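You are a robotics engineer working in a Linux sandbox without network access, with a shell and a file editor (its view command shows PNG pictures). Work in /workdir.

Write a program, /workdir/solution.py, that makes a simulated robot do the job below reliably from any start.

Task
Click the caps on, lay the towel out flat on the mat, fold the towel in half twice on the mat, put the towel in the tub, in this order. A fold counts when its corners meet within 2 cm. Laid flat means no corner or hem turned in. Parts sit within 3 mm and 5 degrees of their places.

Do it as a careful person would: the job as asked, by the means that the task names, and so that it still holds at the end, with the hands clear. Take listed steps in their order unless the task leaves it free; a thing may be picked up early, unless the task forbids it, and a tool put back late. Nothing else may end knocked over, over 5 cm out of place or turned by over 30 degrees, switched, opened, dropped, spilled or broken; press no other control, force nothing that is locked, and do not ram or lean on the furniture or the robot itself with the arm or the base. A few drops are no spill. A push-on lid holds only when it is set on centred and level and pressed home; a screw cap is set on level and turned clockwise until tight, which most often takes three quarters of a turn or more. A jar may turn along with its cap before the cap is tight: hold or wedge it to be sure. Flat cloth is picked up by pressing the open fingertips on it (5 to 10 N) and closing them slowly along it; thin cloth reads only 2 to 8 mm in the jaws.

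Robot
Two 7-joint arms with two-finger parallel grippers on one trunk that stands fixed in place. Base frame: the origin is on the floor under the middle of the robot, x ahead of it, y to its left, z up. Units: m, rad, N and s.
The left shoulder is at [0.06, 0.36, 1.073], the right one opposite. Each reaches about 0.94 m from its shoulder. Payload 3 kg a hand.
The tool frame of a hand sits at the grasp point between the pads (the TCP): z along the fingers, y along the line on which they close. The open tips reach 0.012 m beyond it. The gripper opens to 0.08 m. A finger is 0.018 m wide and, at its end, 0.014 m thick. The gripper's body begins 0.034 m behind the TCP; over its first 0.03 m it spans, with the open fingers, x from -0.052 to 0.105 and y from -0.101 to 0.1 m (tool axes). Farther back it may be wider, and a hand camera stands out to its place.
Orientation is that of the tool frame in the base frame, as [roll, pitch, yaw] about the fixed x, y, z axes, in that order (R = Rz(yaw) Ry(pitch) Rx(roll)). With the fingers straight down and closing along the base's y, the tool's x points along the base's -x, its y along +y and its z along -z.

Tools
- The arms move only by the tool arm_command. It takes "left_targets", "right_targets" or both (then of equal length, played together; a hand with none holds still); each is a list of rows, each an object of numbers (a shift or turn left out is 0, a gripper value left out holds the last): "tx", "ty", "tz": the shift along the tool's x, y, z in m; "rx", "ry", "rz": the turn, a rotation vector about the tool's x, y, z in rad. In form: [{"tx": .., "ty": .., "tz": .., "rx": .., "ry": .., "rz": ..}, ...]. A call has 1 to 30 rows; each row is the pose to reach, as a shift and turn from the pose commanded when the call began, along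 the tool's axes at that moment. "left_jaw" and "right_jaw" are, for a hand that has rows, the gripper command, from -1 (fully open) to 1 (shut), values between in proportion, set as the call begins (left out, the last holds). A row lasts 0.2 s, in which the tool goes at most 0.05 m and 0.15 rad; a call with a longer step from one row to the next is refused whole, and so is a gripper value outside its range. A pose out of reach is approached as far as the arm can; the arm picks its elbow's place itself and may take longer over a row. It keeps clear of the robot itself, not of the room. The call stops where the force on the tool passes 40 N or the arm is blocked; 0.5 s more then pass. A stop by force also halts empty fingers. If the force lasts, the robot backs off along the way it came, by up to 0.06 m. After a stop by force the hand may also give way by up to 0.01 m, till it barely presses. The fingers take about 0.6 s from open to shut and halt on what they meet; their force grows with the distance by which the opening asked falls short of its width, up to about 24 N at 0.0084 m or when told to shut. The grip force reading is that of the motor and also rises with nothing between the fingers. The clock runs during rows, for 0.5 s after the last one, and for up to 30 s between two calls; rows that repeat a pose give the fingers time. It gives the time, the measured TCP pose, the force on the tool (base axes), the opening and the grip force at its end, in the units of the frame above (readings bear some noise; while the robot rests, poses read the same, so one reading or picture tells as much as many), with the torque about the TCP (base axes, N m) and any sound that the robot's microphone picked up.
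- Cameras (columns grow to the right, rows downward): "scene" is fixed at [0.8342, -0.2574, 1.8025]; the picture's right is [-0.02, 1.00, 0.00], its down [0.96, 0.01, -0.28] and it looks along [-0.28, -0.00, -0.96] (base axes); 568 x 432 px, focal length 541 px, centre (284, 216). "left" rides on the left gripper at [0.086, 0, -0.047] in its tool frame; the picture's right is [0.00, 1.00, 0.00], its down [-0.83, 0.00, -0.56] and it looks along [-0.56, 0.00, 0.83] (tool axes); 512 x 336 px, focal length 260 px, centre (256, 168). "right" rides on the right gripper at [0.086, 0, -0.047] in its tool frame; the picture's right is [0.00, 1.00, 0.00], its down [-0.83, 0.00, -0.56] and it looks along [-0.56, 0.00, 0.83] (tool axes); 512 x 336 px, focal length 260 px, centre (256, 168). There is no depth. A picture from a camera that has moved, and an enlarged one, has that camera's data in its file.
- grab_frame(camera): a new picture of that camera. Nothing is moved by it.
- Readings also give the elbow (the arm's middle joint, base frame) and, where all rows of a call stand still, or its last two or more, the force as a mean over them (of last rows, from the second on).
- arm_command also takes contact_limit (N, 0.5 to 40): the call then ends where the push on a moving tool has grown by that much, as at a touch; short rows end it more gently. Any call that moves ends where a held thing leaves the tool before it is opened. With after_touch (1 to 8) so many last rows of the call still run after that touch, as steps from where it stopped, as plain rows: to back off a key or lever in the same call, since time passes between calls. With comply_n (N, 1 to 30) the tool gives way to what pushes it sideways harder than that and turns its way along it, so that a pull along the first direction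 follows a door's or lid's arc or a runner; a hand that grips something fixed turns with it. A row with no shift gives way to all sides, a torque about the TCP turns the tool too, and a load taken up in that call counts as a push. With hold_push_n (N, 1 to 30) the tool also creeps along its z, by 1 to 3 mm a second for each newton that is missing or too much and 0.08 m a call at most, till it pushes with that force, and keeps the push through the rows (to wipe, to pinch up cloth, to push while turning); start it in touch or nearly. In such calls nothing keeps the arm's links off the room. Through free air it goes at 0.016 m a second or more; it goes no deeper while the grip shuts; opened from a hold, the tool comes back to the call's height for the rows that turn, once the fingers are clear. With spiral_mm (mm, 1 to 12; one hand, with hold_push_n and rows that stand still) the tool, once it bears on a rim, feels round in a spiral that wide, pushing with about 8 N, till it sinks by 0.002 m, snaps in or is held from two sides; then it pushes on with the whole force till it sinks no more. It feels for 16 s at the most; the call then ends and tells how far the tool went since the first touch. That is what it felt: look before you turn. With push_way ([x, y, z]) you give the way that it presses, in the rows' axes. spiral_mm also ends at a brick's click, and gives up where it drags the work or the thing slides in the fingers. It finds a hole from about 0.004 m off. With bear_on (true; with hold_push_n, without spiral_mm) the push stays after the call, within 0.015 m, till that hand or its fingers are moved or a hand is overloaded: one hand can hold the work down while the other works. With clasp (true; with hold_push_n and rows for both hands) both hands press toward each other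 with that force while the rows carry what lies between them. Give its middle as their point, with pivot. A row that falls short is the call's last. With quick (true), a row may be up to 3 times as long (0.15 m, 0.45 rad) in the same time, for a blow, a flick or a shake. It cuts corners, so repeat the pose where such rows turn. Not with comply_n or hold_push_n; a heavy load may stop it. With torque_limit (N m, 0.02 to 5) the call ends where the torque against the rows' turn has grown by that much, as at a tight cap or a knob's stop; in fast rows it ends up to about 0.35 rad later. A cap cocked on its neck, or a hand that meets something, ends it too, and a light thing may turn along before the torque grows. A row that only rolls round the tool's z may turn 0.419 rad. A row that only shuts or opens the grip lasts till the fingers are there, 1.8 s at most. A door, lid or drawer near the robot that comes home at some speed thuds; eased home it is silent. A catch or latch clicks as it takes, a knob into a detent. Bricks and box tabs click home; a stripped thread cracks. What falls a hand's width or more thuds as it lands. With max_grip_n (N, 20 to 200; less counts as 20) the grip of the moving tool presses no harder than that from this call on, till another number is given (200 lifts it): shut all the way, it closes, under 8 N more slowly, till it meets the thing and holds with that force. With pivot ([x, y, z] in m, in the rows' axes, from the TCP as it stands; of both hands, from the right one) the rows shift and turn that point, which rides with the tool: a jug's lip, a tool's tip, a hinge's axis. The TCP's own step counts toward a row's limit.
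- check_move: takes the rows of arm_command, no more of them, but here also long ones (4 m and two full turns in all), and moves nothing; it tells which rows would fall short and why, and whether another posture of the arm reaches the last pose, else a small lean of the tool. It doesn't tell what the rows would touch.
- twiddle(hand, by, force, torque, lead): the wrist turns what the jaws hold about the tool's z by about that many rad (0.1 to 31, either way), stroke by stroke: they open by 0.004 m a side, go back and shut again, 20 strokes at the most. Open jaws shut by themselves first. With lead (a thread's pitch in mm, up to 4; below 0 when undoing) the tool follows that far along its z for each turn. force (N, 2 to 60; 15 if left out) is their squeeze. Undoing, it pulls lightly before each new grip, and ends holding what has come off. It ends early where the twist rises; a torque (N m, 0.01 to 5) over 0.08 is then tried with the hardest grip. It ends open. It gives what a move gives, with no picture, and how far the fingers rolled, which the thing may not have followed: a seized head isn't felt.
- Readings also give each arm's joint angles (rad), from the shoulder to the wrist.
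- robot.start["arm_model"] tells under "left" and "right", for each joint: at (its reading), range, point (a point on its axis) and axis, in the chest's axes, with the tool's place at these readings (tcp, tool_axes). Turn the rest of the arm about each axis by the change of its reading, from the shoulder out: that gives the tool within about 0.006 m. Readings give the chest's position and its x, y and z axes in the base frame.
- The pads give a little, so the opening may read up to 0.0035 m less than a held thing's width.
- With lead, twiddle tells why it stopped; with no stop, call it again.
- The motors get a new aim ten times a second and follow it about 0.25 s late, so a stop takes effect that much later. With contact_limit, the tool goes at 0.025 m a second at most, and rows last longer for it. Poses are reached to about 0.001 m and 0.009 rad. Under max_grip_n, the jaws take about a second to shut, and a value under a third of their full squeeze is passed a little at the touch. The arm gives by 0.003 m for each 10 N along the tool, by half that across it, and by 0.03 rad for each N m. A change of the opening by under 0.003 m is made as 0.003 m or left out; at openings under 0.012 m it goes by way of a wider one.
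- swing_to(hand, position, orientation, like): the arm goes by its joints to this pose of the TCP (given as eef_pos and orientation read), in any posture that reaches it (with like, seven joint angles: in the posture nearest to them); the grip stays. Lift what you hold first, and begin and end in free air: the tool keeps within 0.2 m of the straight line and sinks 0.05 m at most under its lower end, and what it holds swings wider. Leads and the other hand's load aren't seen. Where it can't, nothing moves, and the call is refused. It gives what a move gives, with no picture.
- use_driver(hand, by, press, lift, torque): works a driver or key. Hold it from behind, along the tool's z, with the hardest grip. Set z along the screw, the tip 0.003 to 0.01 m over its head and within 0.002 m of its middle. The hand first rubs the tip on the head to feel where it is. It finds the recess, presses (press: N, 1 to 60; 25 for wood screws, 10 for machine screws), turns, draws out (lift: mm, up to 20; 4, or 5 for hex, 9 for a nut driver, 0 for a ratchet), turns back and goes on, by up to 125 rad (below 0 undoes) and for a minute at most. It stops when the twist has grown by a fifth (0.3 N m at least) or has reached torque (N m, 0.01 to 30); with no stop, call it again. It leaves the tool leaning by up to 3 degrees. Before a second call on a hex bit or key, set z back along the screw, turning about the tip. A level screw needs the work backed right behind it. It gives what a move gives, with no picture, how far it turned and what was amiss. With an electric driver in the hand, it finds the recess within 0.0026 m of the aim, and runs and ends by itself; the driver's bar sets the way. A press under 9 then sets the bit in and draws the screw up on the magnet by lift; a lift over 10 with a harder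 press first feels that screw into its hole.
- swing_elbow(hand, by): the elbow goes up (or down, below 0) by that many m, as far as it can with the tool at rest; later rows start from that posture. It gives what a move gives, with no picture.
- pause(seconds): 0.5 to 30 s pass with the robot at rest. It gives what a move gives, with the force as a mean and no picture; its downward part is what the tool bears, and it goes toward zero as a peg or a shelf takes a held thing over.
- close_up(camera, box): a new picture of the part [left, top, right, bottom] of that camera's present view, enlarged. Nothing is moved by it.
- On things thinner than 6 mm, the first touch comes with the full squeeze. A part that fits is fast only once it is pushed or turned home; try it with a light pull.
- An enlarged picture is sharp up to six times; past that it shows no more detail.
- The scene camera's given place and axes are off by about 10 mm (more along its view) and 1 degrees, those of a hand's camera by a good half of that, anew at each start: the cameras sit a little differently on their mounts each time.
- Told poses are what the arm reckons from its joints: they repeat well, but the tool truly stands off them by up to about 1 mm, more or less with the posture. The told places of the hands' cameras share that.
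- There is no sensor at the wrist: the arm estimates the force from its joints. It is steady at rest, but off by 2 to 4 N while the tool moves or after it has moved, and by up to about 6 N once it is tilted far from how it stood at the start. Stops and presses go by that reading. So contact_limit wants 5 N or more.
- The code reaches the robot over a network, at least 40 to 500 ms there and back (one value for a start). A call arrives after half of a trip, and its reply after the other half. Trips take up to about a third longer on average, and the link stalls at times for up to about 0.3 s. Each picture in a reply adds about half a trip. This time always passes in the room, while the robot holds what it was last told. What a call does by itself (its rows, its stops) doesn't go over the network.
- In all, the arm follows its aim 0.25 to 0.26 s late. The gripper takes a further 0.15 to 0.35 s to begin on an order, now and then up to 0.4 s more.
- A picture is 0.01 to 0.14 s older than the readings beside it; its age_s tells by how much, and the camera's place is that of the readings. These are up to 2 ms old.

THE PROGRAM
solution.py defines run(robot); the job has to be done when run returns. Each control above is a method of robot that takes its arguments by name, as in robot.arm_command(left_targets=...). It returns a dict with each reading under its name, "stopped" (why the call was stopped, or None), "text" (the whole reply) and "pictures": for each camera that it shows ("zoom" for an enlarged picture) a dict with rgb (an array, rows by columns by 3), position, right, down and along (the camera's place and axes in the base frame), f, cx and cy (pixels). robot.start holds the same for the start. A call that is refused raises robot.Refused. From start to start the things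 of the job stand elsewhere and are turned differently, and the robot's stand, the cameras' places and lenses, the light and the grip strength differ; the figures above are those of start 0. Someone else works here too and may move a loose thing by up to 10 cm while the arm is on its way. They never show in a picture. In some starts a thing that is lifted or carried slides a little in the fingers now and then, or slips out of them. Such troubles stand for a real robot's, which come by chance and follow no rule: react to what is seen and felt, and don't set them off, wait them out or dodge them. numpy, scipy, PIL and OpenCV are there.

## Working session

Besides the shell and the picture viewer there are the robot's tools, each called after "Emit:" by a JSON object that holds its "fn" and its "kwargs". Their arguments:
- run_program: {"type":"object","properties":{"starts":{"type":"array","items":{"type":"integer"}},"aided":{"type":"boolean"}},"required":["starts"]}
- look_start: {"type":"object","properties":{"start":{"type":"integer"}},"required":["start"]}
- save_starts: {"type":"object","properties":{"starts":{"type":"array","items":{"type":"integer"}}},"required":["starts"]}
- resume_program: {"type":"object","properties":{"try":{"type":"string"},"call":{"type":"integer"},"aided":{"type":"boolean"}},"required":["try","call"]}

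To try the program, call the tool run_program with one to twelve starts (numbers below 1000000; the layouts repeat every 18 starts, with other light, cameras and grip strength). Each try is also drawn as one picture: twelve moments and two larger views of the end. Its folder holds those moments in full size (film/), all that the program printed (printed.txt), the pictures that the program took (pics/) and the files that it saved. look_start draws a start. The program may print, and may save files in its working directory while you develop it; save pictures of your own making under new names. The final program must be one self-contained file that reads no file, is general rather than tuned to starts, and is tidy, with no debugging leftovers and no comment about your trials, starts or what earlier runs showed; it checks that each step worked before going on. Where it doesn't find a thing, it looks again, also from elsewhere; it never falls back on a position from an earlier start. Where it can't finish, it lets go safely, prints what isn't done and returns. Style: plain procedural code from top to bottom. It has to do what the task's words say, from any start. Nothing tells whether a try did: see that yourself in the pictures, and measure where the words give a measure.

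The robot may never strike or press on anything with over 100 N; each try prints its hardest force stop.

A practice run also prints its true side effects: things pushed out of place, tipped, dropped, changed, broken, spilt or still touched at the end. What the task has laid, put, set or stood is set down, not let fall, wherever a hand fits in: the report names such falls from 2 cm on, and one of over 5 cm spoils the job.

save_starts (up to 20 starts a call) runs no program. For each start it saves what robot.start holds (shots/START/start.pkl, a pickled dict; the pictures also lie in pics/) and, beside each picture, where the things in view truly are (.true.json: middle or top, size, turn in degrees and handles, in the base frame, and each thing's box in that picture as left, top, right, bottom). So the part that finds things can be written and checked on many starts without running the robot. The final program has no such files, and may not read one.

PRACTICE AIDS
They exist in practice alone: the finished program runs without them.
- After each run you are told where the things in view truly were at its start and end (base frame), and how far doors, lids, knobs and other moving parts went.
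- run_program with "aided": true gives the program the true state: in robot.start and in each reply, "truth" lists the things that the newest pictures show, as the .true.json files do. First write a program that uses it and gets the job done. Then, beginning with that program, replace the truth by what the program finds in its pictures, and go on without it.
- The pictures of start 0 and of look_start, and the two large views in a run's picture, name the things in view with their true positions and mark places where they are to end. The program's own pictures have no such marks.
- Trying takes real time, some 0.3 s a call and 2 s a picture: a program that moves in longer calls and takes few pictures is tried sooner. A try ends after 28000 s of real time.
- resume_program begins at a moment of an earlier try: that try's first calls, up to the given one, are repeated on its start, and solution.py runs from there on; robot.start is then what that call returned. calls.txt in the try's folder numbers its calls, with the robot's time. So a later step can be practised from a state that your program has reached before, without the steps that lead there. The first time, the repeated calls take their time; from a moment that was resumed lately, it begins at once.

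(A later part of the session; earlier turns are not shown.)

```bash
cd /workdir && ls . src dev runs cache && cat src/a_base.py
```

```text
.:
__pycache__
cache
dev
pics
runs
shots
solution.py
src
start0

cache:
1.pkl
10.pkl
13.pkl
15.pkl

dev:
a_base_geo.py
cache.py
dev.py
kin.py
lib0.py
logp.py
mk.sh
mont.py
off.py
t1.py
t2.py
t3.py
t_kin.py
viz.py
x1.py
x2.py
x3.py
x4.py
x5.py
x6.py
x7.py
x8.py

runs:
002_start13
003_start0
004_start1
004_start16
004_start3
004_start9
005_start0
005_start1
005_start13
005_start14
005_start16
005_start2
006_start16
006_start4
007_start16
008_start1
008_start10
008_start13
008_start15
009_start1
009_start10
009_start13
009_start15
010_start1
010_start10
010_start15
011_start0
011_start10
011_start13
011_start15
011_start2
011_start9

src:
a_base.py
b_caps.py
"""Click the port caps on, lay the towel flat on the mat, fold it twice and put it in the tub.

A hand's pose is [x, y, z, yaw, lean_x, lean_y]: the TCP, the turn about the vertical (0: closing
along y, camera on the robot's side) and how far the fingers lean toward +x and +y (rad).
"""
import itertools
from types import SimpleNamespace

import cv2
import numpy as np
from scipy.optimize import least_squares
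from scipy.spatial.transform import Rotation

TABLE = 0.74
MAT_TOP = 0.741
MAT_SIDE = 0.36
TIP = 0.012                     # the fingertips reach this far beyond the TCP
SIDES = ("left", "right")
OTHER = {"left": "right", "right": "left"}
INWARD = {"left": -1, "right": 1}
CHEST = np.array([0.0, 0.0, 1.073])
SHOULDER = {side: CHEST + [0.06, -0.36 * INWARD[side], 0.0] for side in SIDES}
FINGERS_DOWN = np.diag([-1.0, 1.0, -1.0])

# The bench around the mat's middle, as boxes (x from, x to, y from, y to, top).
BENCH = np.array([
    [-2.0, 2.0, -1.0, -0.395, 3.0],         # wall
    [-0.35, 1.0, 0.555, 1.5, 0.88],         # side counter
    [-0.15, 0.6, 0.585, 1.5, 0.96],         # things on the counter
    [0.05, 0.6, 0.61, 1.5, 1.22],           # press
    [0.33, 0.7, -0.21, 0.21, 1.01],         # leaflet
    [0.22, 0.27, -0.165, -0.115, 0.815],    # filter bell
    [0.22, 0.29, -0.09, 0.06, 0.78],        # filter base
    [0.245, 0.265, -0.025, -0.005, 0.867],  # its stem
    [0.22, 0.25, 0.085, 0.115, 0.79],       # new screen
    [0.235, 0.265, 0.145, 0.175, 0.79],     # burnt screen
    [0.26, 0.30, 0.20, 0.24, 0.751],        # screen retainer
    [0.135, 0.225, -0.33, -0.21, 0.77],     # scrap tray
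])

W = SimpleNamespace()           # the robot, its last readings and what has been found so far


class Unfinished(Exception):
    """A step could not be done."""


# ---------------------------------------------------------------- geometry

def unit(v):
    v = np.asarray(v, float)
    return v / max(np.linalg.norm(v), 1e-9)


def heading(v):
    return float(np.arctan2(v[1], v[0]))


def toward(angle):
    return np.array([np.cos(angle), np.sin(angle)])


def left_of(v):
    return np.array([-v[1], v[0]])


def wrap(angle, period=2 * np.pi):
    return (angle + period / 2) % period - period / 2


def pose_at(xy, z, yaw=0.0, lean=(0.0, 0.0)):
    return np.array([xy[0], xy[1], z, yaw, lean[0], lean[1]], float)


def raised(pose, by):
    return pose + [0, 0, by, 0, 0, 0]


def axes_of(pose):
    """The tool's axes at a pose, or at each of several."""
    pose = np.asarray(pose)
    lean = Rotation.from_rotvec(pose[..., [5, 4, 3]] * [1, -1, 0])
    return (lean * Rotation.from_rotvec(pose[..., 3:4] * [0, 0, 1])).as_matrix() @ FINGERS_DOWN


# ---------------------------------------------------------------- room for the arms

def arm_frames(side, joints):
    """For rows of joint angles: a point on each joint's axis, the axes, the TCP and the tool's axes."""
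    model = W.robot.start["arm_model"][side]
    turn, shift = np.tile(np.eye(3), (len(joints), 1, 1)), np.tile(CHEST, (len(joints), 1))
    points, axes = [], []
    for angle, point, axis in zip((joints - model["at"]).T, model["point"], model["axis"]):
        points.append(turn @ point + shift)
        axes.append(turn @ axis)
        cross = np.cross(np.eye(3), axis)
        angle = angle[:, None, None]
        turn = turn @ (np.eye(3) + np.sin(angle) * cross + (1 - np.cos(angle)) * (cross @ cross))
        shift = points[-1] - turn @ point
    return (np.stack(points, 1), np.stack(axes, 1), turn @ model["tcp"] + shift,
            turn @ np.transpose(model["tool_axes"]))


def posture(side, poses, tuck=0.0):
    """Joint angles for poses, with the elbow up and `tuck` m inward, and how far each falls short."""
    poses = np.atleast_2d(poses)
    wanted, limits = axes_of(poses), np.array(W.robot.start["arm_model"][side]["range"])
    out = poses[:, :2] - 0.207 * wanted[:, :2, 2] - SHOULDER[side][:2]
    bearing = np.arctan2(out[:, 1], out[:, 0])
    inward = INWARD[side] * np.c_[-np.sin(bearing), np.cos(bearing), 0 * bearing]
    joints = np.tile([8 * tuck, 0.4, -8 * tuck, 2.0, 0.0, 0.8, 0.0], (len(poses), 1))
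    joints[:, 0] += INWARD[side] * bearing
    joints[:, 6] += INWARD[side] * (bearing - poses[:, 3])
    easy = np.diag([0, 0, 0.002, 0, 0.004, 0, 0])
    for _ in range(16):
        points, axes, tcp, tool = arm_frames(side, joints)
        miss = np.c_[poses[:, :3] - tcp, 0.15 * np.cross(tool, wanted, axis=1).sum(2)]
        elbow = np.cross(axes, points[:, 3:4] - points) @ inward[..., None] * (np.arange(7) < 3)[:, None]
        slopes = np.concatenate([np.cross(axes, tcp[:, None] - points), 0.3 * axes, 0.06 * elbow,
                                 np.broadcast_to(easy, (len(poses), 7, 7))], 2)
        errors = np.c_[miss, 0.06 * (tuck - ((points[:, 3] - SHOULDER[side]) * inward).sum(1)), -joints @ easy]
        change = np.linalg.solve(slopes @ slopes.transpose(0, 2, 1) + 2e-5 * np.eye(7), slopes @ errors[..., None])[..., 0]
        joints = joints + change / np.maximum(1, abs(change).max(1, keepdims=True) / 0.4)
        joints = np.clip(joints, limits[:, 0] + [0.1, 0.1, 0.1, 0.55, 0.1, 0.1, 0.1], limits[:, 1] - 0.06)
    return joints, np.linalg.norm(miss, axis=1)


def followed(side, joints, start, end):
    """The postures that the arm passes on a straight way, and how far it falls short at the end."""
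    limits = np.array(W.robot.start["arm_model"][side]["range"])
    steps = 2 + int(np.linalg.norm(end[:3] - start[:3]) / 0.02 + np.linalg.norm(end[3:] - start[3:]) / 0.1)
    poses, path = np.linspace(start, end, steps), []
    for position, wanted in zip(poses[:, :3], axes_of(poses)):
        for _ in range(3):
            points, axes, tcp, tool = (part[0] for part in arm_frames(side, joints[None]))
            miss = np.r_[position - tcp, 0.5 * np.cross(tool, wanted, axis=0).sum(1)]
            free = (joints > limits[:, 0]) & (joints < limits[:, 1])
            slopes = np.c_[np.cross(axes, tcp - points), axes] * np.where(free, 1, 0.1)[:, None]
            change = slopes @ np.linalg.solve(slopes.T @ slopes + 1e-4 * np.eye(6), miss)
            joints = np.clip(joints + change * np.where(free, 1, 0.1), limits[:, 0], limits[:, 1])
        path.append(joints)
    return np.array(path), float(np.linalg.norm(miss * [1, 1, 1, 0.2, 0.2, 0.2]))


def hand_balls(gap):
    """Balls (x, y, z, radius) in tool axes that cover the hand; the last six are the fingers."""
    balls = [(x, y, z, 0.008) for x in (-0.018, 0.018) for y in np.linspace(-0.093, 0.093, 11)
             for z in (-0.042, -0.09)]
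    balls += [(-0.044, y, z, 0.008) for y in (-0.01, 0.01) for z in (-0.046, -0.07)]
    balls += [(0.09, 0, -0.054, 0.02), (0.055, 0, -0.068, 0.012), (0, 0, -0.13, 0.048)]
    balls += [(0, way * (gap / 2 + out), z, 0.009) for way in (-1, 1)
              for out, z in ((0.006, 0.002), (0.008, -0.012), (0.016, -0.027))]
    return np.array(balls)


def arm_balls(side, joints, gap):
    """For rows of joint angles, the centres and radii of balls that cover the links and the hand."""
    points, axes, tcp, tool = arm_frames(side, joints)
    elbow, wrist, forearm, along = points[:, 3], points[:, 5], axes[:, 4], tool[..., 2]
    across = -INWARD[side] * np.cross(along, tcp - wrist) / 0.088
    links = [(tcp - 0.207 * along, 0.05), (tcp - 0.257 * along, 0.048), (wrist, 0.06),
             (wrist + 0.075 * across, 0.055), (wrist - 0.12 * forearm + 0.07 * across, 0.04),
             (wrist - 0.24 * forearm, 0.065), (elbow + 0.065 * axes[:, 3], 0.065),
             (elbow - 0.065 * axes[:, 3], 0.065)]
    hand = hand_balls(gap)
    centres = np.concatenate([np.stack([centre for centre, _ in links], 1),
                              tcp[:, None] + hand[:, :3] @ tool.transpose(0, 2, 1)], 1)
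    return centres, np.r_[[radius + 0.01 for _, radius in links], hand[:, 3]]


def box_gap(centres, radii, boxes):
    """For each set of balls, the least distance to boxes that stand up from the floor."""
    p = centres[..., None, :]
    d = np.stack([np.maximum(boxes[:, 0] - p[..., 0], p[..., 0] - boxes[:, 1]),
                  np.maximum(boxes[:, 2] - p[..., 1], p[..., 1] - boxes[:, 3]),
                  p[..., 2] - boxes[:, 4]], -1)
    outside = np.linalg.norm(np.maximum(d, 0), axis=-1) + np.minimum(d.max(-1), 0)
    return (outside - radii[:, None]).min((-1, -2))


def clearance(side, joints, gap=0.0, things=None):
    """For rows of joint angles, the arm's least distance from the bench and the things on it."""
    centres, radii = arm_balls(side, joints, gap)
    gaps = [box_gap(centres - [*W.mat, 0], radii, BENCH), (centres[..., 2] - radii)[:, :-6].min(1) - TABLE + 0.004]
    for middle, yaw, boxes in W.things.values() if things is None else things:
        turn = Rotation.from_rotvec([0, 0, yaw]).as_matrix()
        gaps.append(box_gap((centres - [*middle, 0]) @ turn, radii, boxes))
    return np.min(gaps, 0)


def room(side, poses, gap=0.0, things=None, tuck=0.0):
    """The clearance at each pose; below zero also where the pose is out of reach."""
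    joints, miss = posture(side, poses, tuck)
    return np.where(miss < 0.001, clearance(side, joints, gap, things), -0.01 - miss)


def room_between(joints):
    """The least distance between the two arms, for rows of joint angles ({side: rows})."""
    (a, a_radii), (b, b_radii) = (arm_balls(side, np.atleast_2d(joints[side]), 0.05) for side in SIDES)
    return (np.linalg.norm(a[:, :, None] - b[:, None], axis=-1) - a_radii[:, None] - b_radii).min((1, 2))


def within_reach(side, pose):
    """The pose, leaned away from the shoulder as far as is needed to reach it."""
    out = unit(pose[:2] - SHOULDER[side][:2])
    leaned = pose + np.outer(np.arange(0, 1.2, 0.05), [0, 0, 0, 0, *out])
    if np.linalg.norm(pose[:3] - SHOULDER[side]) < 0.55:
        return pose
    return leaned[np.maximum(posture(side, leaned)[1], 0.0008).argmin()]


# ---------------------------------------------------------------- motion

def call(control, **arguments):
    reply = getattr(W.robot, control)(**arguments)
    W.now.update(reply)
    W.snaps += "snap" in reply.get("heard", "")
    return reply


def measured(side):
    axes = Rotation.from_euler("xyz", W.now[side + "_orientation"]).as_matrix()
    return np.array(W.now[side + "_eef_pos"]), axes


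def joints_of(side):
    return np.array(W.now[side + "_joint angles"])


def pose_of(side):
    position, axes = measured(side)
    lean = unit(axes[:2, 2]) * np.arccos(np.clip(-axes[2, 2], -1, 1))
    upright = axes_of(pose_at((0, 0), 0, 0, lean)) @ FINGERS_DOWN
    yaw = heading(-(upright.T @ axes)[:, 0])
    guess = heading(position - SHOULDER[side]) - INWARD[side] * joints_of(side)[6]
    return np.array([*position, guess + wrap(yaw - guess), *lean])


def opening(side):
    return W.now[side + "_finger_gap"]


def jaw_value(gap):
    return float(np.clip(1 - gap / 0.04, -1, 1))


def row_to(origin, pose):
    position, axes = origin
    shift = axes.T @ (pose[:3] - position)
    turn = Rotation.from_matrix(axes.T @ axes_of(pose)).as_rotvec()
    return dict(zip(("tx", "ty", "tz", "rx", "ry", "rz"), map(float, (*shift, *turn))))


def move(ways, step=0.045, gaps=None, rest=0, **options):
    """Take hands through their poses together ({side: poses}); returns why it stopped, if it did."""
    ways = {side: np.vstack([pose_of(side), poses]) for side, poses in ways.items()}
    legs = np.diff(np.stack(list(ways.values())), axis=1)
    cost = np.maximum(np.linalg.norm(legs[..., :3], axis=-1) / step,
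                      np.linalg.norm(legs[..., 3:], axis=-1) / 0.13).max(0) + 1e-6
    knots = np.r_[0, np.cumsum(cost)]
    times = np.linspace(0, knots[-1], int(np.ceil(knots[-1])) + 1)[1:]
    times = np.r_[times, [knots[-1]] * rest]
    paths = {side: np.stack([np.interp(times, knots, column) for column in way.T], 1)
             for side, way in ways.items()}
    origins = {side: measured(side) for side in ways}
    options.update({side + "_jaw": jaw_value(gap) for side, gap in (gaps or {}).items()})
    for first in range(0, len(times), 30):
        part = {side: path[first:first + 30] for side, path in paths.items()}
        rows = {side + "_targets": [row_to(origins[side], pose) for pose in part[side]] for side in ways}
        stopped = call("arm_command", **rows, **options)["stopped"]
        if stopped:
            return stopped
        origins = {side: (part[side][-1, :3], axes_of(part[side][-1])) for side in ways}
    return None


def stand(sides, rows=1, gap=None, **options):
    """Keep hands where they are for some rows, with a new opening if one is given."""
    for side in sides:
        options[side + "_targets"] = [{"tz": 0.0}] * rows
        if gap is not None:
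            options[side + "_jaw"] = jaw_value(gap)
    return call("arm_command", **options)


def swing(side, pose, joints):
    """Take a hand to a pose by its joints, so that the arm ends in a known posture."""
    angles = Rotation.from_matrix(axes_of(pose)).as_euler("xyz")
    try:
        call("swing_to", hand=side, position=pose[:3].tolist(), orientation=angles.tolist(), like=joints.tolist())
    except W.robot.Refused as e:
        say('REFUSED', e)
        move({side: pose})


def travel(side, goal, gap=None, height=0.90, tuck=0.0, above=0.0):
    """Take a hand to a pose, or to a point `above` it, by a way that is clear of the room and the other arm."""
    here, hover, ways = pose_of(side), raised(goal, above), []
    arrived = followed(side, posture(side, goal, tuck)[0][0], goal, hover)[0][-1]
    for lift, inset in ((0, 0), (0, 0.05), (0.03, 0.05), (0.03, 0.1), (0.08, 0.1), (0.15, 0.15)):
        ends, legs, short = [], [], 0.0
        for pose, joints in ((here, joints_of(side)), (hover, arrived)):
            end = pose.copy()
            if end[2] < height + lift + 0.03 * bool(inset):
                end[:3] = *(end[:2] + inset * unit(W.mat + [-0.05, 0] - end[:2])), max(end[2], height + lift)
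                end = within_reach(side, end)
            leg, miss = followed(side, joints, pose, end)
            ends, legs, short = ends + [end], legs + [leg], max(short, miss - 0.002)
        path = np.vstack([legs[0][1:], np.linspace(legs[0][-1], legs[1][-1], 16), legs[1][:0:-1]])
        crossing = slice(len(legs[0]), len(legs[0]) + 14)
        space = min(clearance(side, path[crossing], 0.06).min(), clearance(side, path).min() + 0.012, 0.012,
                    room_between({side: path, OTHER[side]: joints_of(OTHER[side])}).min() + 0.02) - 3 * short
        ways.append((space, ends, legs[1][-1]))
        if space == 0.012:
            break
    space, ends, joints = max(ways, key=lambda way: way[0])
    if space < 0.008: say('tight way', space)
    if np.linalg.norm(ends[0] - here) > 0.005:
        move({side: ends[0]})
    swing(side, ends[1], joints)
    if gap is not None or np.linalg.norm(ends[1] - hover) > 0.001:
        move({side: hover}, gaps=None if gap is None else {side: gap})


def parking(side):
    """A pose from which the arm hides nothing on the mat and leaves the other arm its room."""
    if side == "left":
        return pose_at((0.42, max(W.mat[1] + 0.42, 0.2)), 1.05)
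    return pose_at((0.44, min(W.mat[1] - 0.22, -0.37)), 1.02)


def park(*sides):
    for side in sides:
        if np.linalg.norm(pose_of(side)[:3] - parking(side)[:3]) > 0.01:
            travel(side, parking(side))


# ---------------------------------------------------------------- cameras

def colour_cast(rgb):
    """The tint that a camera gives to the grey things which fill most of its view."""
    pixels = cv2.blur(rgb.astype(np.float32), (5, 5))[::4, ::4].reshape(-1, 3)
    pixels = pixels[(pixels.min(1) > 50) & (pixels.max(1) < 245)]
    tints, cast = pixels / pixels.mean(1, keepdims=True), np.ones(3, np.float32)
    for spread in (0.16, 0.08, 0.04):
        grey = abs(tints - cast).max(1) < spread
        if grey.sum() > 100:
            cast = np.median(tints[grey], 0)
    return cast


def corrected(picture, camera, error=None):
    """A picture with its camera's true place, from the error of the mount (turn, shift)."""
    error = W.error[camera] if error is None else error
    axes = np.stack([picture["right"], picture["down"], picture["along"]], 1)
    return SimpleNamespace(rgb=picture["rgb"], told=picture, camera=camera, f=picture["f"],
                           centre=np.array([picture["cx"], picture["cy"]]) - 0.5,
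                           eye=picture["position"] + axes @ error[3:],
                           axes=axes @ cv2.Rodrigues(np.array(error[:3], float))[0])


def look(camera):
    return corrected(call("grab_frame", camera=camera)["pictures"][camera], camera)


def expected_view(side, position, axes):
    """The camera of a hand whose tool is at this position, with these axes."""
    start = W.robot.start
    view = corrected(start["pictures"][side], side)
    turn = axes @ Rotation.from_euler("xyz", start[side + "_orientation"]).as_matrix().T
    view.eye, view.axes = position + turn @ (view.eye - start[side + "_eef_pos"]), turn @ view.axes
    return view


def close_look(camera, points, margin):
    """An enlarged picture of the part of a hand camera's view that holds the points."""
    view = expected_view(camera, *measured(camera))
    pixels, size = project(view, points), np.array(view.rgb.shape[1::-1])
    low = np.clip(pixels.min(0) - margin, 0, size - 40)
    high = np.clip(pixels.max(0) + margin, low + 40, size)
    reply = call("close_up", camera=camera, box=[int(v) for v in (*low, *high)])
    return corrected(reply["pictures"]["zoom"], camera)


def project(view, points):
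    local = (np.asarray(points, float) - view.eye) @ view.axes
    return view.centre + view.f * local[..., :2] / np.maximum(local[..., 2:], 1e-3)


def on_plane(view, pixels, z):
    flat = (np.asarray(pixels, float) - view.centre) / view.f
    rays = np.concatenate([flat, np.ones_like(flat[..., :1])], -1) @ view.axes.T
    return view.eye[:2] + rays[..., :2] * (z - view.eye[2]) / np.minimum(rays[..., 2:], -1e-3)


def from_above(view, image, corner, size, z, cell):
    """An image of the view laid onto the plane at z: rows run along x, columns along y."""
    x, y = np.meshgrid(*(corner[i] + np.arange(0, size[i], cell) for i in (0, 1)), indexing="ij")
    pixels = project(view, np.stack([x, y, np.full_like(x, z)], -1)).astype(np.float32)
    return cv2.remap(image, pixels[..., 0], pixels[..., 1], cv2.INTER_LINEAR)


def channels(view):
    smooth = cv2.GaussianBlur(view.rgb.astype(np.float32), (0, 0), 0.7) / W.cast[view.camera]
    return smooth[..., 0], smooth[..., 1], smooth[..., 2]


def contours_of(mask, least=0):
    found = cv2.findContours(mask.astype(np.uint8), cv2.RETR_EXTERNAL, cv2.CHAIN_APPROX_NONE)[0]
    return sorted((c[:, 0] for c in found if cv2.contourArea(c) > least), key=cv2.contourArea, reverse=True)


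def looking(side, target, yaw, distance, slant):
    """The pose from which the hand's camera sees a point, looking `slant` off the vertical."""
    pose = pose_at(target, 0, yaw, (slant - 0.597) * toward(yaw))
    sight = np.r_[np.sin(slant) * toward(yaw), -np.cos(slant)]
    pose[:3] = np.r_[target[:2], TABLE] - distance * sight - axes_of(pose) @ [0.086, 0, -0.047]
    return within_reach(side, pose)


# ---------------------------------------------------------------- the mat, and the cameras' true places

def greenness(view):
    r, g, b = channels(view)
    return np.where(g > 0.93 * b, (g - r) / (g + r + 10), 0).astype(np.float32)


def rough_mat(views):
    """The middle of the square that holds the most green, or None."""
    corner, cell = np.array([0.1, -1.0]), 0.004
    green = np.max([from_above(view, greenness(view), corner, (1.0, 1.6), MAT_TOP, cell) > 0.16
                    for view in views], 0)
    cover = cv2.blur(green.astype(np.float32), (int(MAT_SIDE / cell),) * 2, borderType=cv2.BORDER_CONSTANT)
    if cover.max() < 0.4:
        return None
    return corner + cell * np.argwhere(cover > cover.max() - 0.01).mean(0)


def mat_edge(view):
    """Pixels on the outline of the mat."""
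    r, g, _ = channels(view)
    excess = (g - r) * cv2.dilate(np.uint8(greenness(view) > 0.16), np.ones((5, 5)))
    plateau = cv2.dilate(cv2.blur(excess, (3, 3)), np.ones((9, 9)))
    outline = contours_of(cv2.resize(excess - 0.5 * plateau, None, fx=2, fy=2) > 0)[0][::6] / 2 - 0.25
    inside = (outline > 2).all(1) & (outline < np.array(view.rgb.shape[1::-1]) - 3).all(1)
    return outline[inside]


def fit_cameras(views):
    """Fit the mat's place, the hand cameras' mounts and the blur of edges to the mat's outline."""
    edges = [(SIDES.index(view.camera), view.told, mat_edge(view)) for view in views]

    def misfit(x):
        parts = [x[2:3] / 0.002, x[3:15] / np.tile([0.02] * 3 + [0.01] * 3, 2) * 0.3]
        for index, told, pixels in edges:
            view = corrected(told, SIDES[index], x[3 + 6 * index:9 + 6 * index])
            points = on_plane(view, pixels, MAT_TOP)
            local = (points - x[:2]) @ np.array([toward(x[2]), left_of(toward(x[2]))]).T
            distance = np.hypot(np.linalg.norm(points - view.eye[:2], axis=1), view.eye[2] - MAT_TOP)
            parts.append((abs(local).max(1) - MAT_SIDE / 2) * view.f / distance + 100 * x[15])
        return np.concatenate(parts)

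    x = np.r_[W.mat, 0, W.error["left"], W.error["right"], 0.005]
    for scale in (10, 3, 1, 0.5):
        x = least_squares(misfit, x, loss="cauchy", f_scale=scale, x_scale=0.01, max_nfev=25).x
    W.mat, W.error["left"], W.error["right"] = x[:2], x[3:9], x[9:15]
    return np.mean(abs(misfit(x)) < 1)


def find_mat():
    views = [corrected(W.robot.start["pictures"][name], name) for name in W.error]
    W.mat = rough_mat(views)
    if W.mat is None:
        move({side: pose_at((0.42, SHOULDER[side][1] * 0.9), 1.12) for side in SIDES})
        W.mat = rough_mat([look(name) for name in W.error])
    if W.mat is None:
        raise Unfinished("the mat was not found")
    sights = {"left": [((-0.05, 0.06), -1.5, 0.40), ((-0.08, 0.08), -0.8, 0.36), ((-0.13, 0.14), 0.3, 0.2)],
              "right": [((-0.05, -0.03), 0.0, 0.42), ((-0.10, 0.02), 1.2, 0.30), ((-0.12, -0.13), -1.2, 0.2)]}
    views = []
    for side in SIDES:
        park(OTHER[side])
        for offset, yaw, distance in sights[side]:
            travel(side, looking(side, W.mat + offset, yaw, distance, 0.5))
            views.append(look(side))
    if fit_cameras(views) < 0.5:
        raise Unfinished("the mat's outline does not fit the pictures")


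def begin(robot):
    W.robot, W.now, W.things, W.snaps = robot, dict(robot.start), {}, 0
    W.error = {name: np.zeros(6) for name in ("scene", *SIDES)}
    W.cast = {name: colour_cast(robot.start["pictures"][name]["rgb"]) for name in W.error}
```

```bash
cd /workdir && cat src/b_caps.py && cat dev/dev.py dev/mk.sh dev/x8.py dev/off.py dev/t1.py
```

```text
# ---------------------------------------------------------------- finding caps and ports

CAP_RADIUS = 0.010
CAP_HEIGHT = 0.017
PORT_TOP = 0.7875
CAP_HOLD = 0.757                # height of the TCP at a cap on the table
CAP_SEATED = 0.7925             # and with that cap home on its port
LEANS = (0.0, 0.2, -0.2, 0.35, -0.35, 0.5)
PORT_PLACES = 0.038 * np.array([-1.5, -0.5, 0.5, 1.5])
MANIFOLD = np.array([[-0.075, 0.075, -0.02, 0.02, 0.77],
                     *([place - 0.01, place + 0.01, -0.01, 0.01, 0.793] for place in PORT_PLACES)])


def yellow(view):
    """Where a picture shows the yellow of the caps or the brass of the ports."""
    r, g, b = channels(view)
    return (np.minimum(r, g) - b > 0.22 * np.maximum(r, g) + 4) & (g > 0.68 * r) & (g < 1.1 * r)


def disc_mean(image, radius, inner=0.0):
    """The mean of an image over a disc or ring (in cells) round each point."""
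    span = np.arange(-int(radius), int(radius) + 1)
    distance = np.hypot(*np.meshgrid(span, span))
    kernel = np.float32((distance <= radius) & (distance >= inner))
    return cv2.filter2D(np.float32(image), -1, kernel / kernel.sum(), borderType=cv2.BORDER_CONSTANT)


def cylinder_mask(view, xy, low, high, radius):
    """The pixels that an upright cylinder covers."""
    rim = xy + radius * toward(np.linspace(0, 2 * np.pi, 16, endpoint=False)).T
    pixels = project(view, np.vstack([np.c_[rim, [z] * 16] for z in (low, high)]))
    mask = np.zeros(view.rgb.shape[:2], np.uint8)
    return cv2.fillConvexPoly(mask, cv2.convexHull(np.int32(np.clip(pixels, -1e4, 1e4) * 8)), 1, shift=3) > 0


def find_bore(view, near, within=0.004):
    """The middle of an open port's dark bore near a point, or None."""
    cell, half = 0.00025, within + 0.008
    corner = near - half
    r, g, _ = channels(view)
    light = from_above(view, r + g, corner, (2 * half,) * 2, PORT_TOP, cell)
    core, rim = disc_mean(light, 0.002 / cell), disc_mean(light, 0.0062 / cell, 0.0046 / cell)
    offsets = np.stack(np.indices(light.shape), -1) * cell - half
    darkness = np.where(np.linalg.norm(offsets, axis=-1) < within, core / (rim + 1), 9)
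    best = np.unravel_index(darkness.argmin(), light.shape)
    if darkness[best] > 0.6 or core[best] == 0:
        return None
    middle = offsets[best]
    for _ in range(3):
        inside = np.linalg.norm(offsets - middle, axis=-1) < 0.0046
        middle = offsets[inside & (light < 0.7 * core[best] + 0.3 * rim[best])].mean(0)
    return near + middle


def find_ports(view):
    """Find the manifold as an evenly spaced row of four yellow spots; tells which ports are open."""
    cell, corner = 0.001, W.mat + [-0.3, -0.42]
    spots = from_above(view, np.float32(yellow(view)), corner, (0.56, 0.5), PORT_TOP - 0.008, cell)
    score = cv2.GaussianBlur(disc_mean(spots, 9) - disc_mean(spots, 20, 14), (0, 0), 2)
    peaks = corner + cell * np.argwhere((score == cv2.dilate(score, np.ones((21, 21)))) & (score > 0.15))
    best, least = None, 0.005
    for a, b in itertools.combinations(peaks, 2):
        row = (a + b) / 2 + np.outer(PORT_PLACES, unit(b - a))
        apart = np.linalg.norm(row[:, None] - peaks, axis=-1)
        if apart.min(1).max() < least:
            best, least = peaks[apart.argmin(1)], apart.min(1).max()
    if best is None:
        return None
    bores = [find_bore(view, spot, 0.005) for spot in best]
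    places = np.array([spot if bore is None else bore for spot, bore in zip(best, bores)])
    is_open = np.array([bore is not None for bore in bores])
    along = unit(PORT_PLACES @ places)
    middle = np.average(places - np.outer(PORT_PLACES, along), 0, 1 + 4 * is_open)
    W.things["manifold"] = (middle, heading(along), MANIFOLD)
    return is_open


def ports_now():
    middle, yaw, _ = W.things["manifold"]
    return middle + np.outer(PORT_PLACES, toward(yaw))


def find_caps(view, middle, reach, cell):
    """The loose caps within reach of a point: where a cap's foot and its top would both be yellow."""
    mask = yellow(view)
    for port in ports_now():
        mask &= ~cylinder_mask(view, port, 0.768, 0.793, 0.0115)
    if has_cap():
        tcp = measured("right")[0]
        mask &= ~cylinder_mask(view, tcp[:2], tcp[2] - 0.02, tcp[2] + 0.005, 0.018)
    corner, score = middle - reach - 0.014, 0.0
    for z in (TABLE + 0.001, TABLE + CAP_HEIGHT - 0.002):
        plane = from_above(view, np.float32(mask), corner, (2 * reach + 0.028,) * 2, z, cell)
        score += disc_mean(plane, 0.0095 / cell) - 0.2 * disc_mean(plane, 0.013 / cell, 0.011 / cell)
    places = corner + cell * np.stack(np.indices(score.shape), -1)
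    offsets = places - W.mat
    score[(abs(places - middle).max(-1) > reach) | (offsets[..., 0] > 0.2)
          | ((offsets[..., 0] > 0.135) & (abs(offsets[..., 1] + 0.27) < 0.06))] = 0
    caps = []
    while score.max() > 1.4:
        near = np.linalg.norm(places - places[np.unravel_index(score.argmax(), score.shape)], axis=-1)
        caps.append(places[(near < 0.004) & (score > score.max() - 0.03)].mean(0))
        score[near < 0.017] = 0
    return caps


# ---------------------------------------------------------------- capping

def survey():
    """Look over the right part of the bench; returns the open ports and the loose caps."""
    caps, is_open = [], None
    for offset, yaw, distance, slant in (((-0.03, -0.24), 0.0, 0.34, 0.2), ((-0.03, -0.26), -1.4, 0.33, 0.4),
                                         ((0.0, -0.12), 0.3, 0.4, 0.4)):
        travel("right", looking("right", W.mat + offset, yaw, distance, slant))
        view = look("right")
        if find_ports(view) is None:
            continue
        seen = find_ports(close_look("right", np.c_[ports_now(), [PORT_TOP] * 4], 20))
        is_open = is_open if seen is None else seen
        caps += [xy for xy in find_caps(view, W.mat + [-0.05, -0.12], 0.3, 0.001)
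                 if all(np.linalg.norm(xy - cap) > 0.012 for cap in caps)]
        if is_open is not None and len(caps) + has_cap() == is_open.sum():
            break
    if is_open is None:
        raise Unfinished("the manifold was not found")
    return list(ports_now()[is_open]), caps


def has_cap():
    return 0.015 < opening("right") < 0.023


def holding(hold, above=0.0):
    """The pose of the right hand for a hold on a cap: it leans about its closing line."""
    return pose_at(hold.xy - hold.shy * toward(hold.yaw), hold.z + 0.006 * abs(hold.lean) + above,
                   hold.yaw, hold.lean * toward(hold.yaw))


def holds_at(xy, z, others, shy=0.0):
    """For each lean, the roomiest hold on a cap among others; `shy` keeps the pads back from its middle."""
    post = np.array([[-0.008, 0.008, -0.008, 0.008, TABLE + CAP_HEIGHT if z < 0.77 else 0.793]])
    things = [(other, 0.0, post) for other in others if np.linalg.norm(other - xy) > 0.01]
    if z < 0.77:
        things.append(W.things["manifold"])
    best = []
    for lean in LEANS:
        options = []
        for tuck in (0.0, 0.1, 0.2):
            holds = [SimpleNamespace(xy=xy, z=z, shy=shy, lean=lean, yaw=yaw, tuck=tuck)
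                     for yaw in np.arange(-2.9, 3.0, 0.125)]
            for hold, space in zip(holds, room("right", [holding(hold) for hold in holds], 0.034, things, tuck)):
                hold.merit = min(space, 0.012) - 0.0005 * abs(hold.yaw) - 0.004 * abs(lean) - 0.007 * tuck
            options += holds
        best.append(max(options, key=lambda hold: hold.merit))
    return best


def go_over(hold, above, gap=None):
    travel("right", holding(hold), gap, 0.825, hold.tuck, above)


def take_cap(hold):
    """Look at a cap from close by and grip it; tells whether it is in the fingers."""
    go_over(hold, 0.06, 0.034)
    seen = find_caps(close_look("right", [[*hold.xy, 0.75]], 70), hold.xy, 0.005, 0.00025)
    say('seen', [xy - hold.xy for xy in seen])
    if not seen or abs(seen[0] - hold.xy).max() > 0.0045:
        return False
    hold.xy = seen[0]
    if not move({"right": [holding(hold, 0.04), holding(hold)]}, step=0.005, contact_limit=8):
        stand(["right"], gap=0.0, max_grip_n=200)
    show('took', 'right')
    move({"right": holding(hold, 0.06)}, step=0.025, gaps=None if has_cap() else {"right": 0.034})
    return has_cap()


def let_go_of_cap():
    stand(["right"], gap=0.03)
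    move({"right": raised(pose_of("right"), 0.04)})


def set_cap_down(taken, caps):
    """Stand the cap that is in the fingers on a free place of the mat."""
    spots = [W.mat + (x, y) for x in (0.0, -0.08, 0.06) for y in (-0.08, -0.03, 0.02)]
    spot = max(spots, key=lambda xy: min(0.14, *np.linalg.norm(np.array([*caps, *ports_now()]) - xy, axis=1)))
    hold = holds_at(spot, taken.z, caps)[LEANS.index(taken.lean)]
    go_over(hold, 0.02)
    move({"right": holding(hold, -0.003)}, step=0.002, contact_limit=5)
    let_go_of_cap()


def press_down(**options):
    stand(["right"], 10, hold_push_n=26, push_way=(-measured("right")[1][2]).tolist(), **options)
    show('pressed %s %d' % (options, W.snaps), 'right')


def push_cap_on(hold):
    """Find the port's bore from close by, set the held cap on it and press until it snaps."""
    go_over(hold, 0.033)
    bore = find_bore(close_look("right", [[*hold.xy, PORT_TOP]], 45), hold.xy, 0.008)
    say('bore', None if bore is None else bore - hold.xy)
    if bore is None or not has_cap():
        return
    hold.xy, snaps = bore, W.snaps
    if move({"right": [holding(hold, 0.018), holding(hold, -0.008)]}, step=0.002, contact_limit=7):
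        show('touch %d' % W.snaps, 'right')
        if pose_of("right")[2] > holding(hold, 0.006)[2]:
            press_down(spiral_mm=4)
        if W.snaps == snaps and pose_of("right")[2] < holding(hold, 0.006)[2]:
            press_down()
    if W.snaps > snaps:
        let_go_of_cap()
    else:
        move({"right": holding(hold, 0.04)}, step=0.01)


def press_caps_home():
    """Press on every cap with shut fingertips."""
    for port in ports_now():
        hold = max(holds_at(port, 0.805, ports_now()), key=lambda hold: hold.merit)
        go_over(hold, 0.02, 0.0)
        if move({"right": holding(hold, -0.007)}, step=0.002, contact_limit=7):
            press_down()
        move({"right": holding(hold, 0.025)})


def cap_the_ports():
    taken = None
    park("left")
    for _ in range(16):
        ports, caps = survey()
        say('survey', len(ports), np.array(caps).round(3).tolist(), W.snaps, has_cap())
        if has_cap():
            set_cap_down(taken, caps)
            continue
        if not ports or not caps:
            break
        sets = holds_at(min(ports, key=lambda xy: xy[1]), CAP_SEATED, ports_now())
        enough = min(0.003, max(hold.merit for hold in sets) - 0.002)
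        pairs = [pair for cap in caps for pair in zip(holds_at(cap, CAP_HOLD, caps), sets)]
        taken, seat = max(pairs, key=lambda pair: min(pair[0].merit, pair[1].merit) + 0.1 * pair[0].merit)
        hemmed_in = [cap for cap in caps if abs(cap - W.mat).max() > 0.13]
        if not hemmed_in or (taken.merit > 0.002 and seat.merit > enough):
            say('plan', taken, seat)
            if take_cap(taken):
                push_cap_on(seat)
        else:
            taken = max((hold for cap in hemmed_in for shy in (0.0, 0.004)
                         for hold in holds_at(cap, CAP_HOLD + 0.004, caps, shy)), key=lambda hold: hold.merit)
            say('aside', taken)
            if take_cap(taken):
                set_cap_down(taken, caps)
    if ports:
        raise Unfinished(f"{len(ports)} of the ports have no cap")
    if W.snaps < len(PORT_PLACES):
        press_caps_home()

# ---------------------------------------------------------------- development only
import time, json, pickle, os
np.set_printoptions(precision=4, suppress=True, linewidth=200)
class Log:
    def __init__(self, robot):
        self.r = robot; self.start = robot.start; self.Refused = robot.Refused; self.n = 0
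        self.put('start', {}, robot.start)
    def put(self, name, kw, r):
        with open('log.jsonl', 'a') as f:
            f.write(json.dumps({'n': self.n, 'call': name, 'kw': kw, 'r': {k: v for k, v in r.items() if k not in ('pictures', 'text')}}, default=lambda o: np.asarray(o).tolist()) + '\n')
        if name == 'swing_to' and abs(np.array(r[kw['hand'] + '_joint angles']) - kw['like']).max() > 0.1: say('POSTURE', np.round(kw['like'], 2), np.round(r[kw['hand'] + '_joint angles'], 2))
        odd = [f'{k}: {v}' for k, v in r.items() if 'reach' in k or 'short' in k]
        if name != 'check_move' and ((r.get('stopped') and 'contact_limit' not in kw) or odd): say('ODD', r.get('stopped'), odd)
    def __getattr__(self, name):
        def f(**kw):
            r = getattr(self.r, name)(**kw); self.n += 1; self.put(name, kw, r); return r
        return f
def say(*a):
    with open('notes.txt', 'a') as f:
        print('[%d %.0fs]' % (getattr(getattr(W, 'robot', None), 'n', 0), getattr(W, 'now', {}).get('t', 0)), *[{k: np.round(v, 3).tolist() for k, v in vars(x).items()} if isinstance(x, SimpleNamespace) else x for x in a], file=f)
def thing(name):
    return [t for t in W.now.get('truth', []) if t['name'] == name]
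def show(tag, side):
    say(tag, side, pose_of(side), 'F', W.now[side + '_contact_force'], 'gap', opening(side), W.now[side + '_finger_force'], 'stopped', W.now.get('stopped'))
def own(tag=''):
    t = thing('towel')
    say(tag, (np.round(np.array(t[0]['own_corners']) - [*W.mat, TABLE], 3).tolist(), t[0]['lies_open']) if t else None)
def which():
    L = {0: 0.663, 1: 0.4811, 2: 0.4093, 3: 0.4069, 4: 0.5888, 5: 0.5664, 6: 0.5196, 7: 0.4851, 8: 0.4822, 9: 0.4817, 10: 0.5131, 11: 0.4842, 12: 0.6504, 13: 0.6041, 14: 0.4091, 15: 0.5896, 16: 0.6065, 17: 0.6792}
    return min(L, key=lambda s: abs(L[s] - W.robot.start['left_eef_pos'][0]))
def keep():
    pickle.dump({k: v for k, v in vars(W).items() if k not in ('robot', 'now')}, open('state.pkl', 'wb'))
def quick_begin(robot, s=None):
    begin(Log(robot))
    s = which() if s is None else s
    f = f'/workdir/cache/{s}.pkl'
    if os.path.exists(f): vars(W).update(pickle.load(open(f, 'rb')))
    else:
        find_mat(); keep(); say('calibrated')
def last():
    return {k: v for k, v in W.last.items() if k != 'pictures'}
#!/bin/bash
cd /workdir; cat src/[a-y]_*.py dev/dev.py "$@" > solution.py; python3 -m py_compile solution.py; date
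def run(robot):
    quick_begin(robot)
    try: cap_the_ports()
    except Unfinished as e: say('UNFINISHED', e)
    say('done', W.snaps)
    if which() == 15:
        P = pose_at(W.mat + [0.0, -0.3], 0.9, -1.57, (0, -0.35)); travel('right', P, 0.0)
        move({'right': P - [0, 0.08, 0, 0, 0, 0]}, step=0.002, contact_limit=5); show('wall', 'right')
        say(clearance('right', joints_of('right')[None]), room('right', pose_of('right')))
        move({'right': P})
# offline harness: load the sources into one namespace
import glob, json, pickle, sys
import numpy as np
from PIL import Image
src = ''.join(open(f).read() for f in sorted(glob.glob('/workdir/src/[a-y]_*.py')))
exec(compile(src, 'src', 'exec'), globals())
np.set_printoptions(precision=4, suppress=True, linewidth=200)
def pic(path):
    d = json.load(open(path[:-4] + '.json'))
    d = {k: (np.array(v) if isinstance(v, list) else v) for k, v in d.items()}
    d['rgb'] = np.array(Image.open(path).convert('RGB'))
    return d
def load(run):
    vars(W).update(pickle.load(open(f'/workdir/runs/{run}/state.pkl', 'rb')))
def logs(run):
    return [json.loads(l) for l in open(f'/workdir/runs/{run}/log.jsonl')]
def say(*a): print(*a)
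exec(open('/workdir/dev/off.py').read())
sys.path.insert(0,'/workdir/dev'); import viz, time
def setup(s):
    T=viz.truth(s); W.things={}; W.robot=SimpleNamespace(start=viz.start(s)); W.now=dict(W.robot.start)
    W.mat=np.array([t for t in T if t['name']=='mat'][0]['top'][:2])
    m=[t for t in T if t['name']=='glue manifold'][0]
    W.things['manifold']=(np.array(m['centre'][:2]),np.radians(m['yaw']),MANIFOLD)
    return [np.array(t['centre'][:2]) for t in T if t['name']=='yellow port cap']
if __name__=='__main__':
  setup(0)
  for side in SIDES:
    t0=time.time(); q,m=posture(side,pose_of(side)); print(q,m,joints_of(side),time.time()-t0); print(arm_balls(side,q,0)[0][0,:8])
    print(posture(side,pose_at((0.4,-0.4*INWARD[side]),0.76,0),0.14))
  for s in range(18):
    caps=setup(s); t0=time.time()
    f=lambda xy,z,o: ' '.join('%3d%s'%(round(1000*min(h.space,0.02)),' tT'[int(h.tuck*10+.5)]) for h in holds_at(xy,z,o))
    P=sorted(ports_now(),key=lambda p:p[1])
    print('%2d'%s,' | '.join(f(p,CAP_SEATED,P) for p in P[:1]),' CAPS ',' | '.join(f(c,CAP_HOLD,caps) for c in caps), round(time.time()-t0,1))
```

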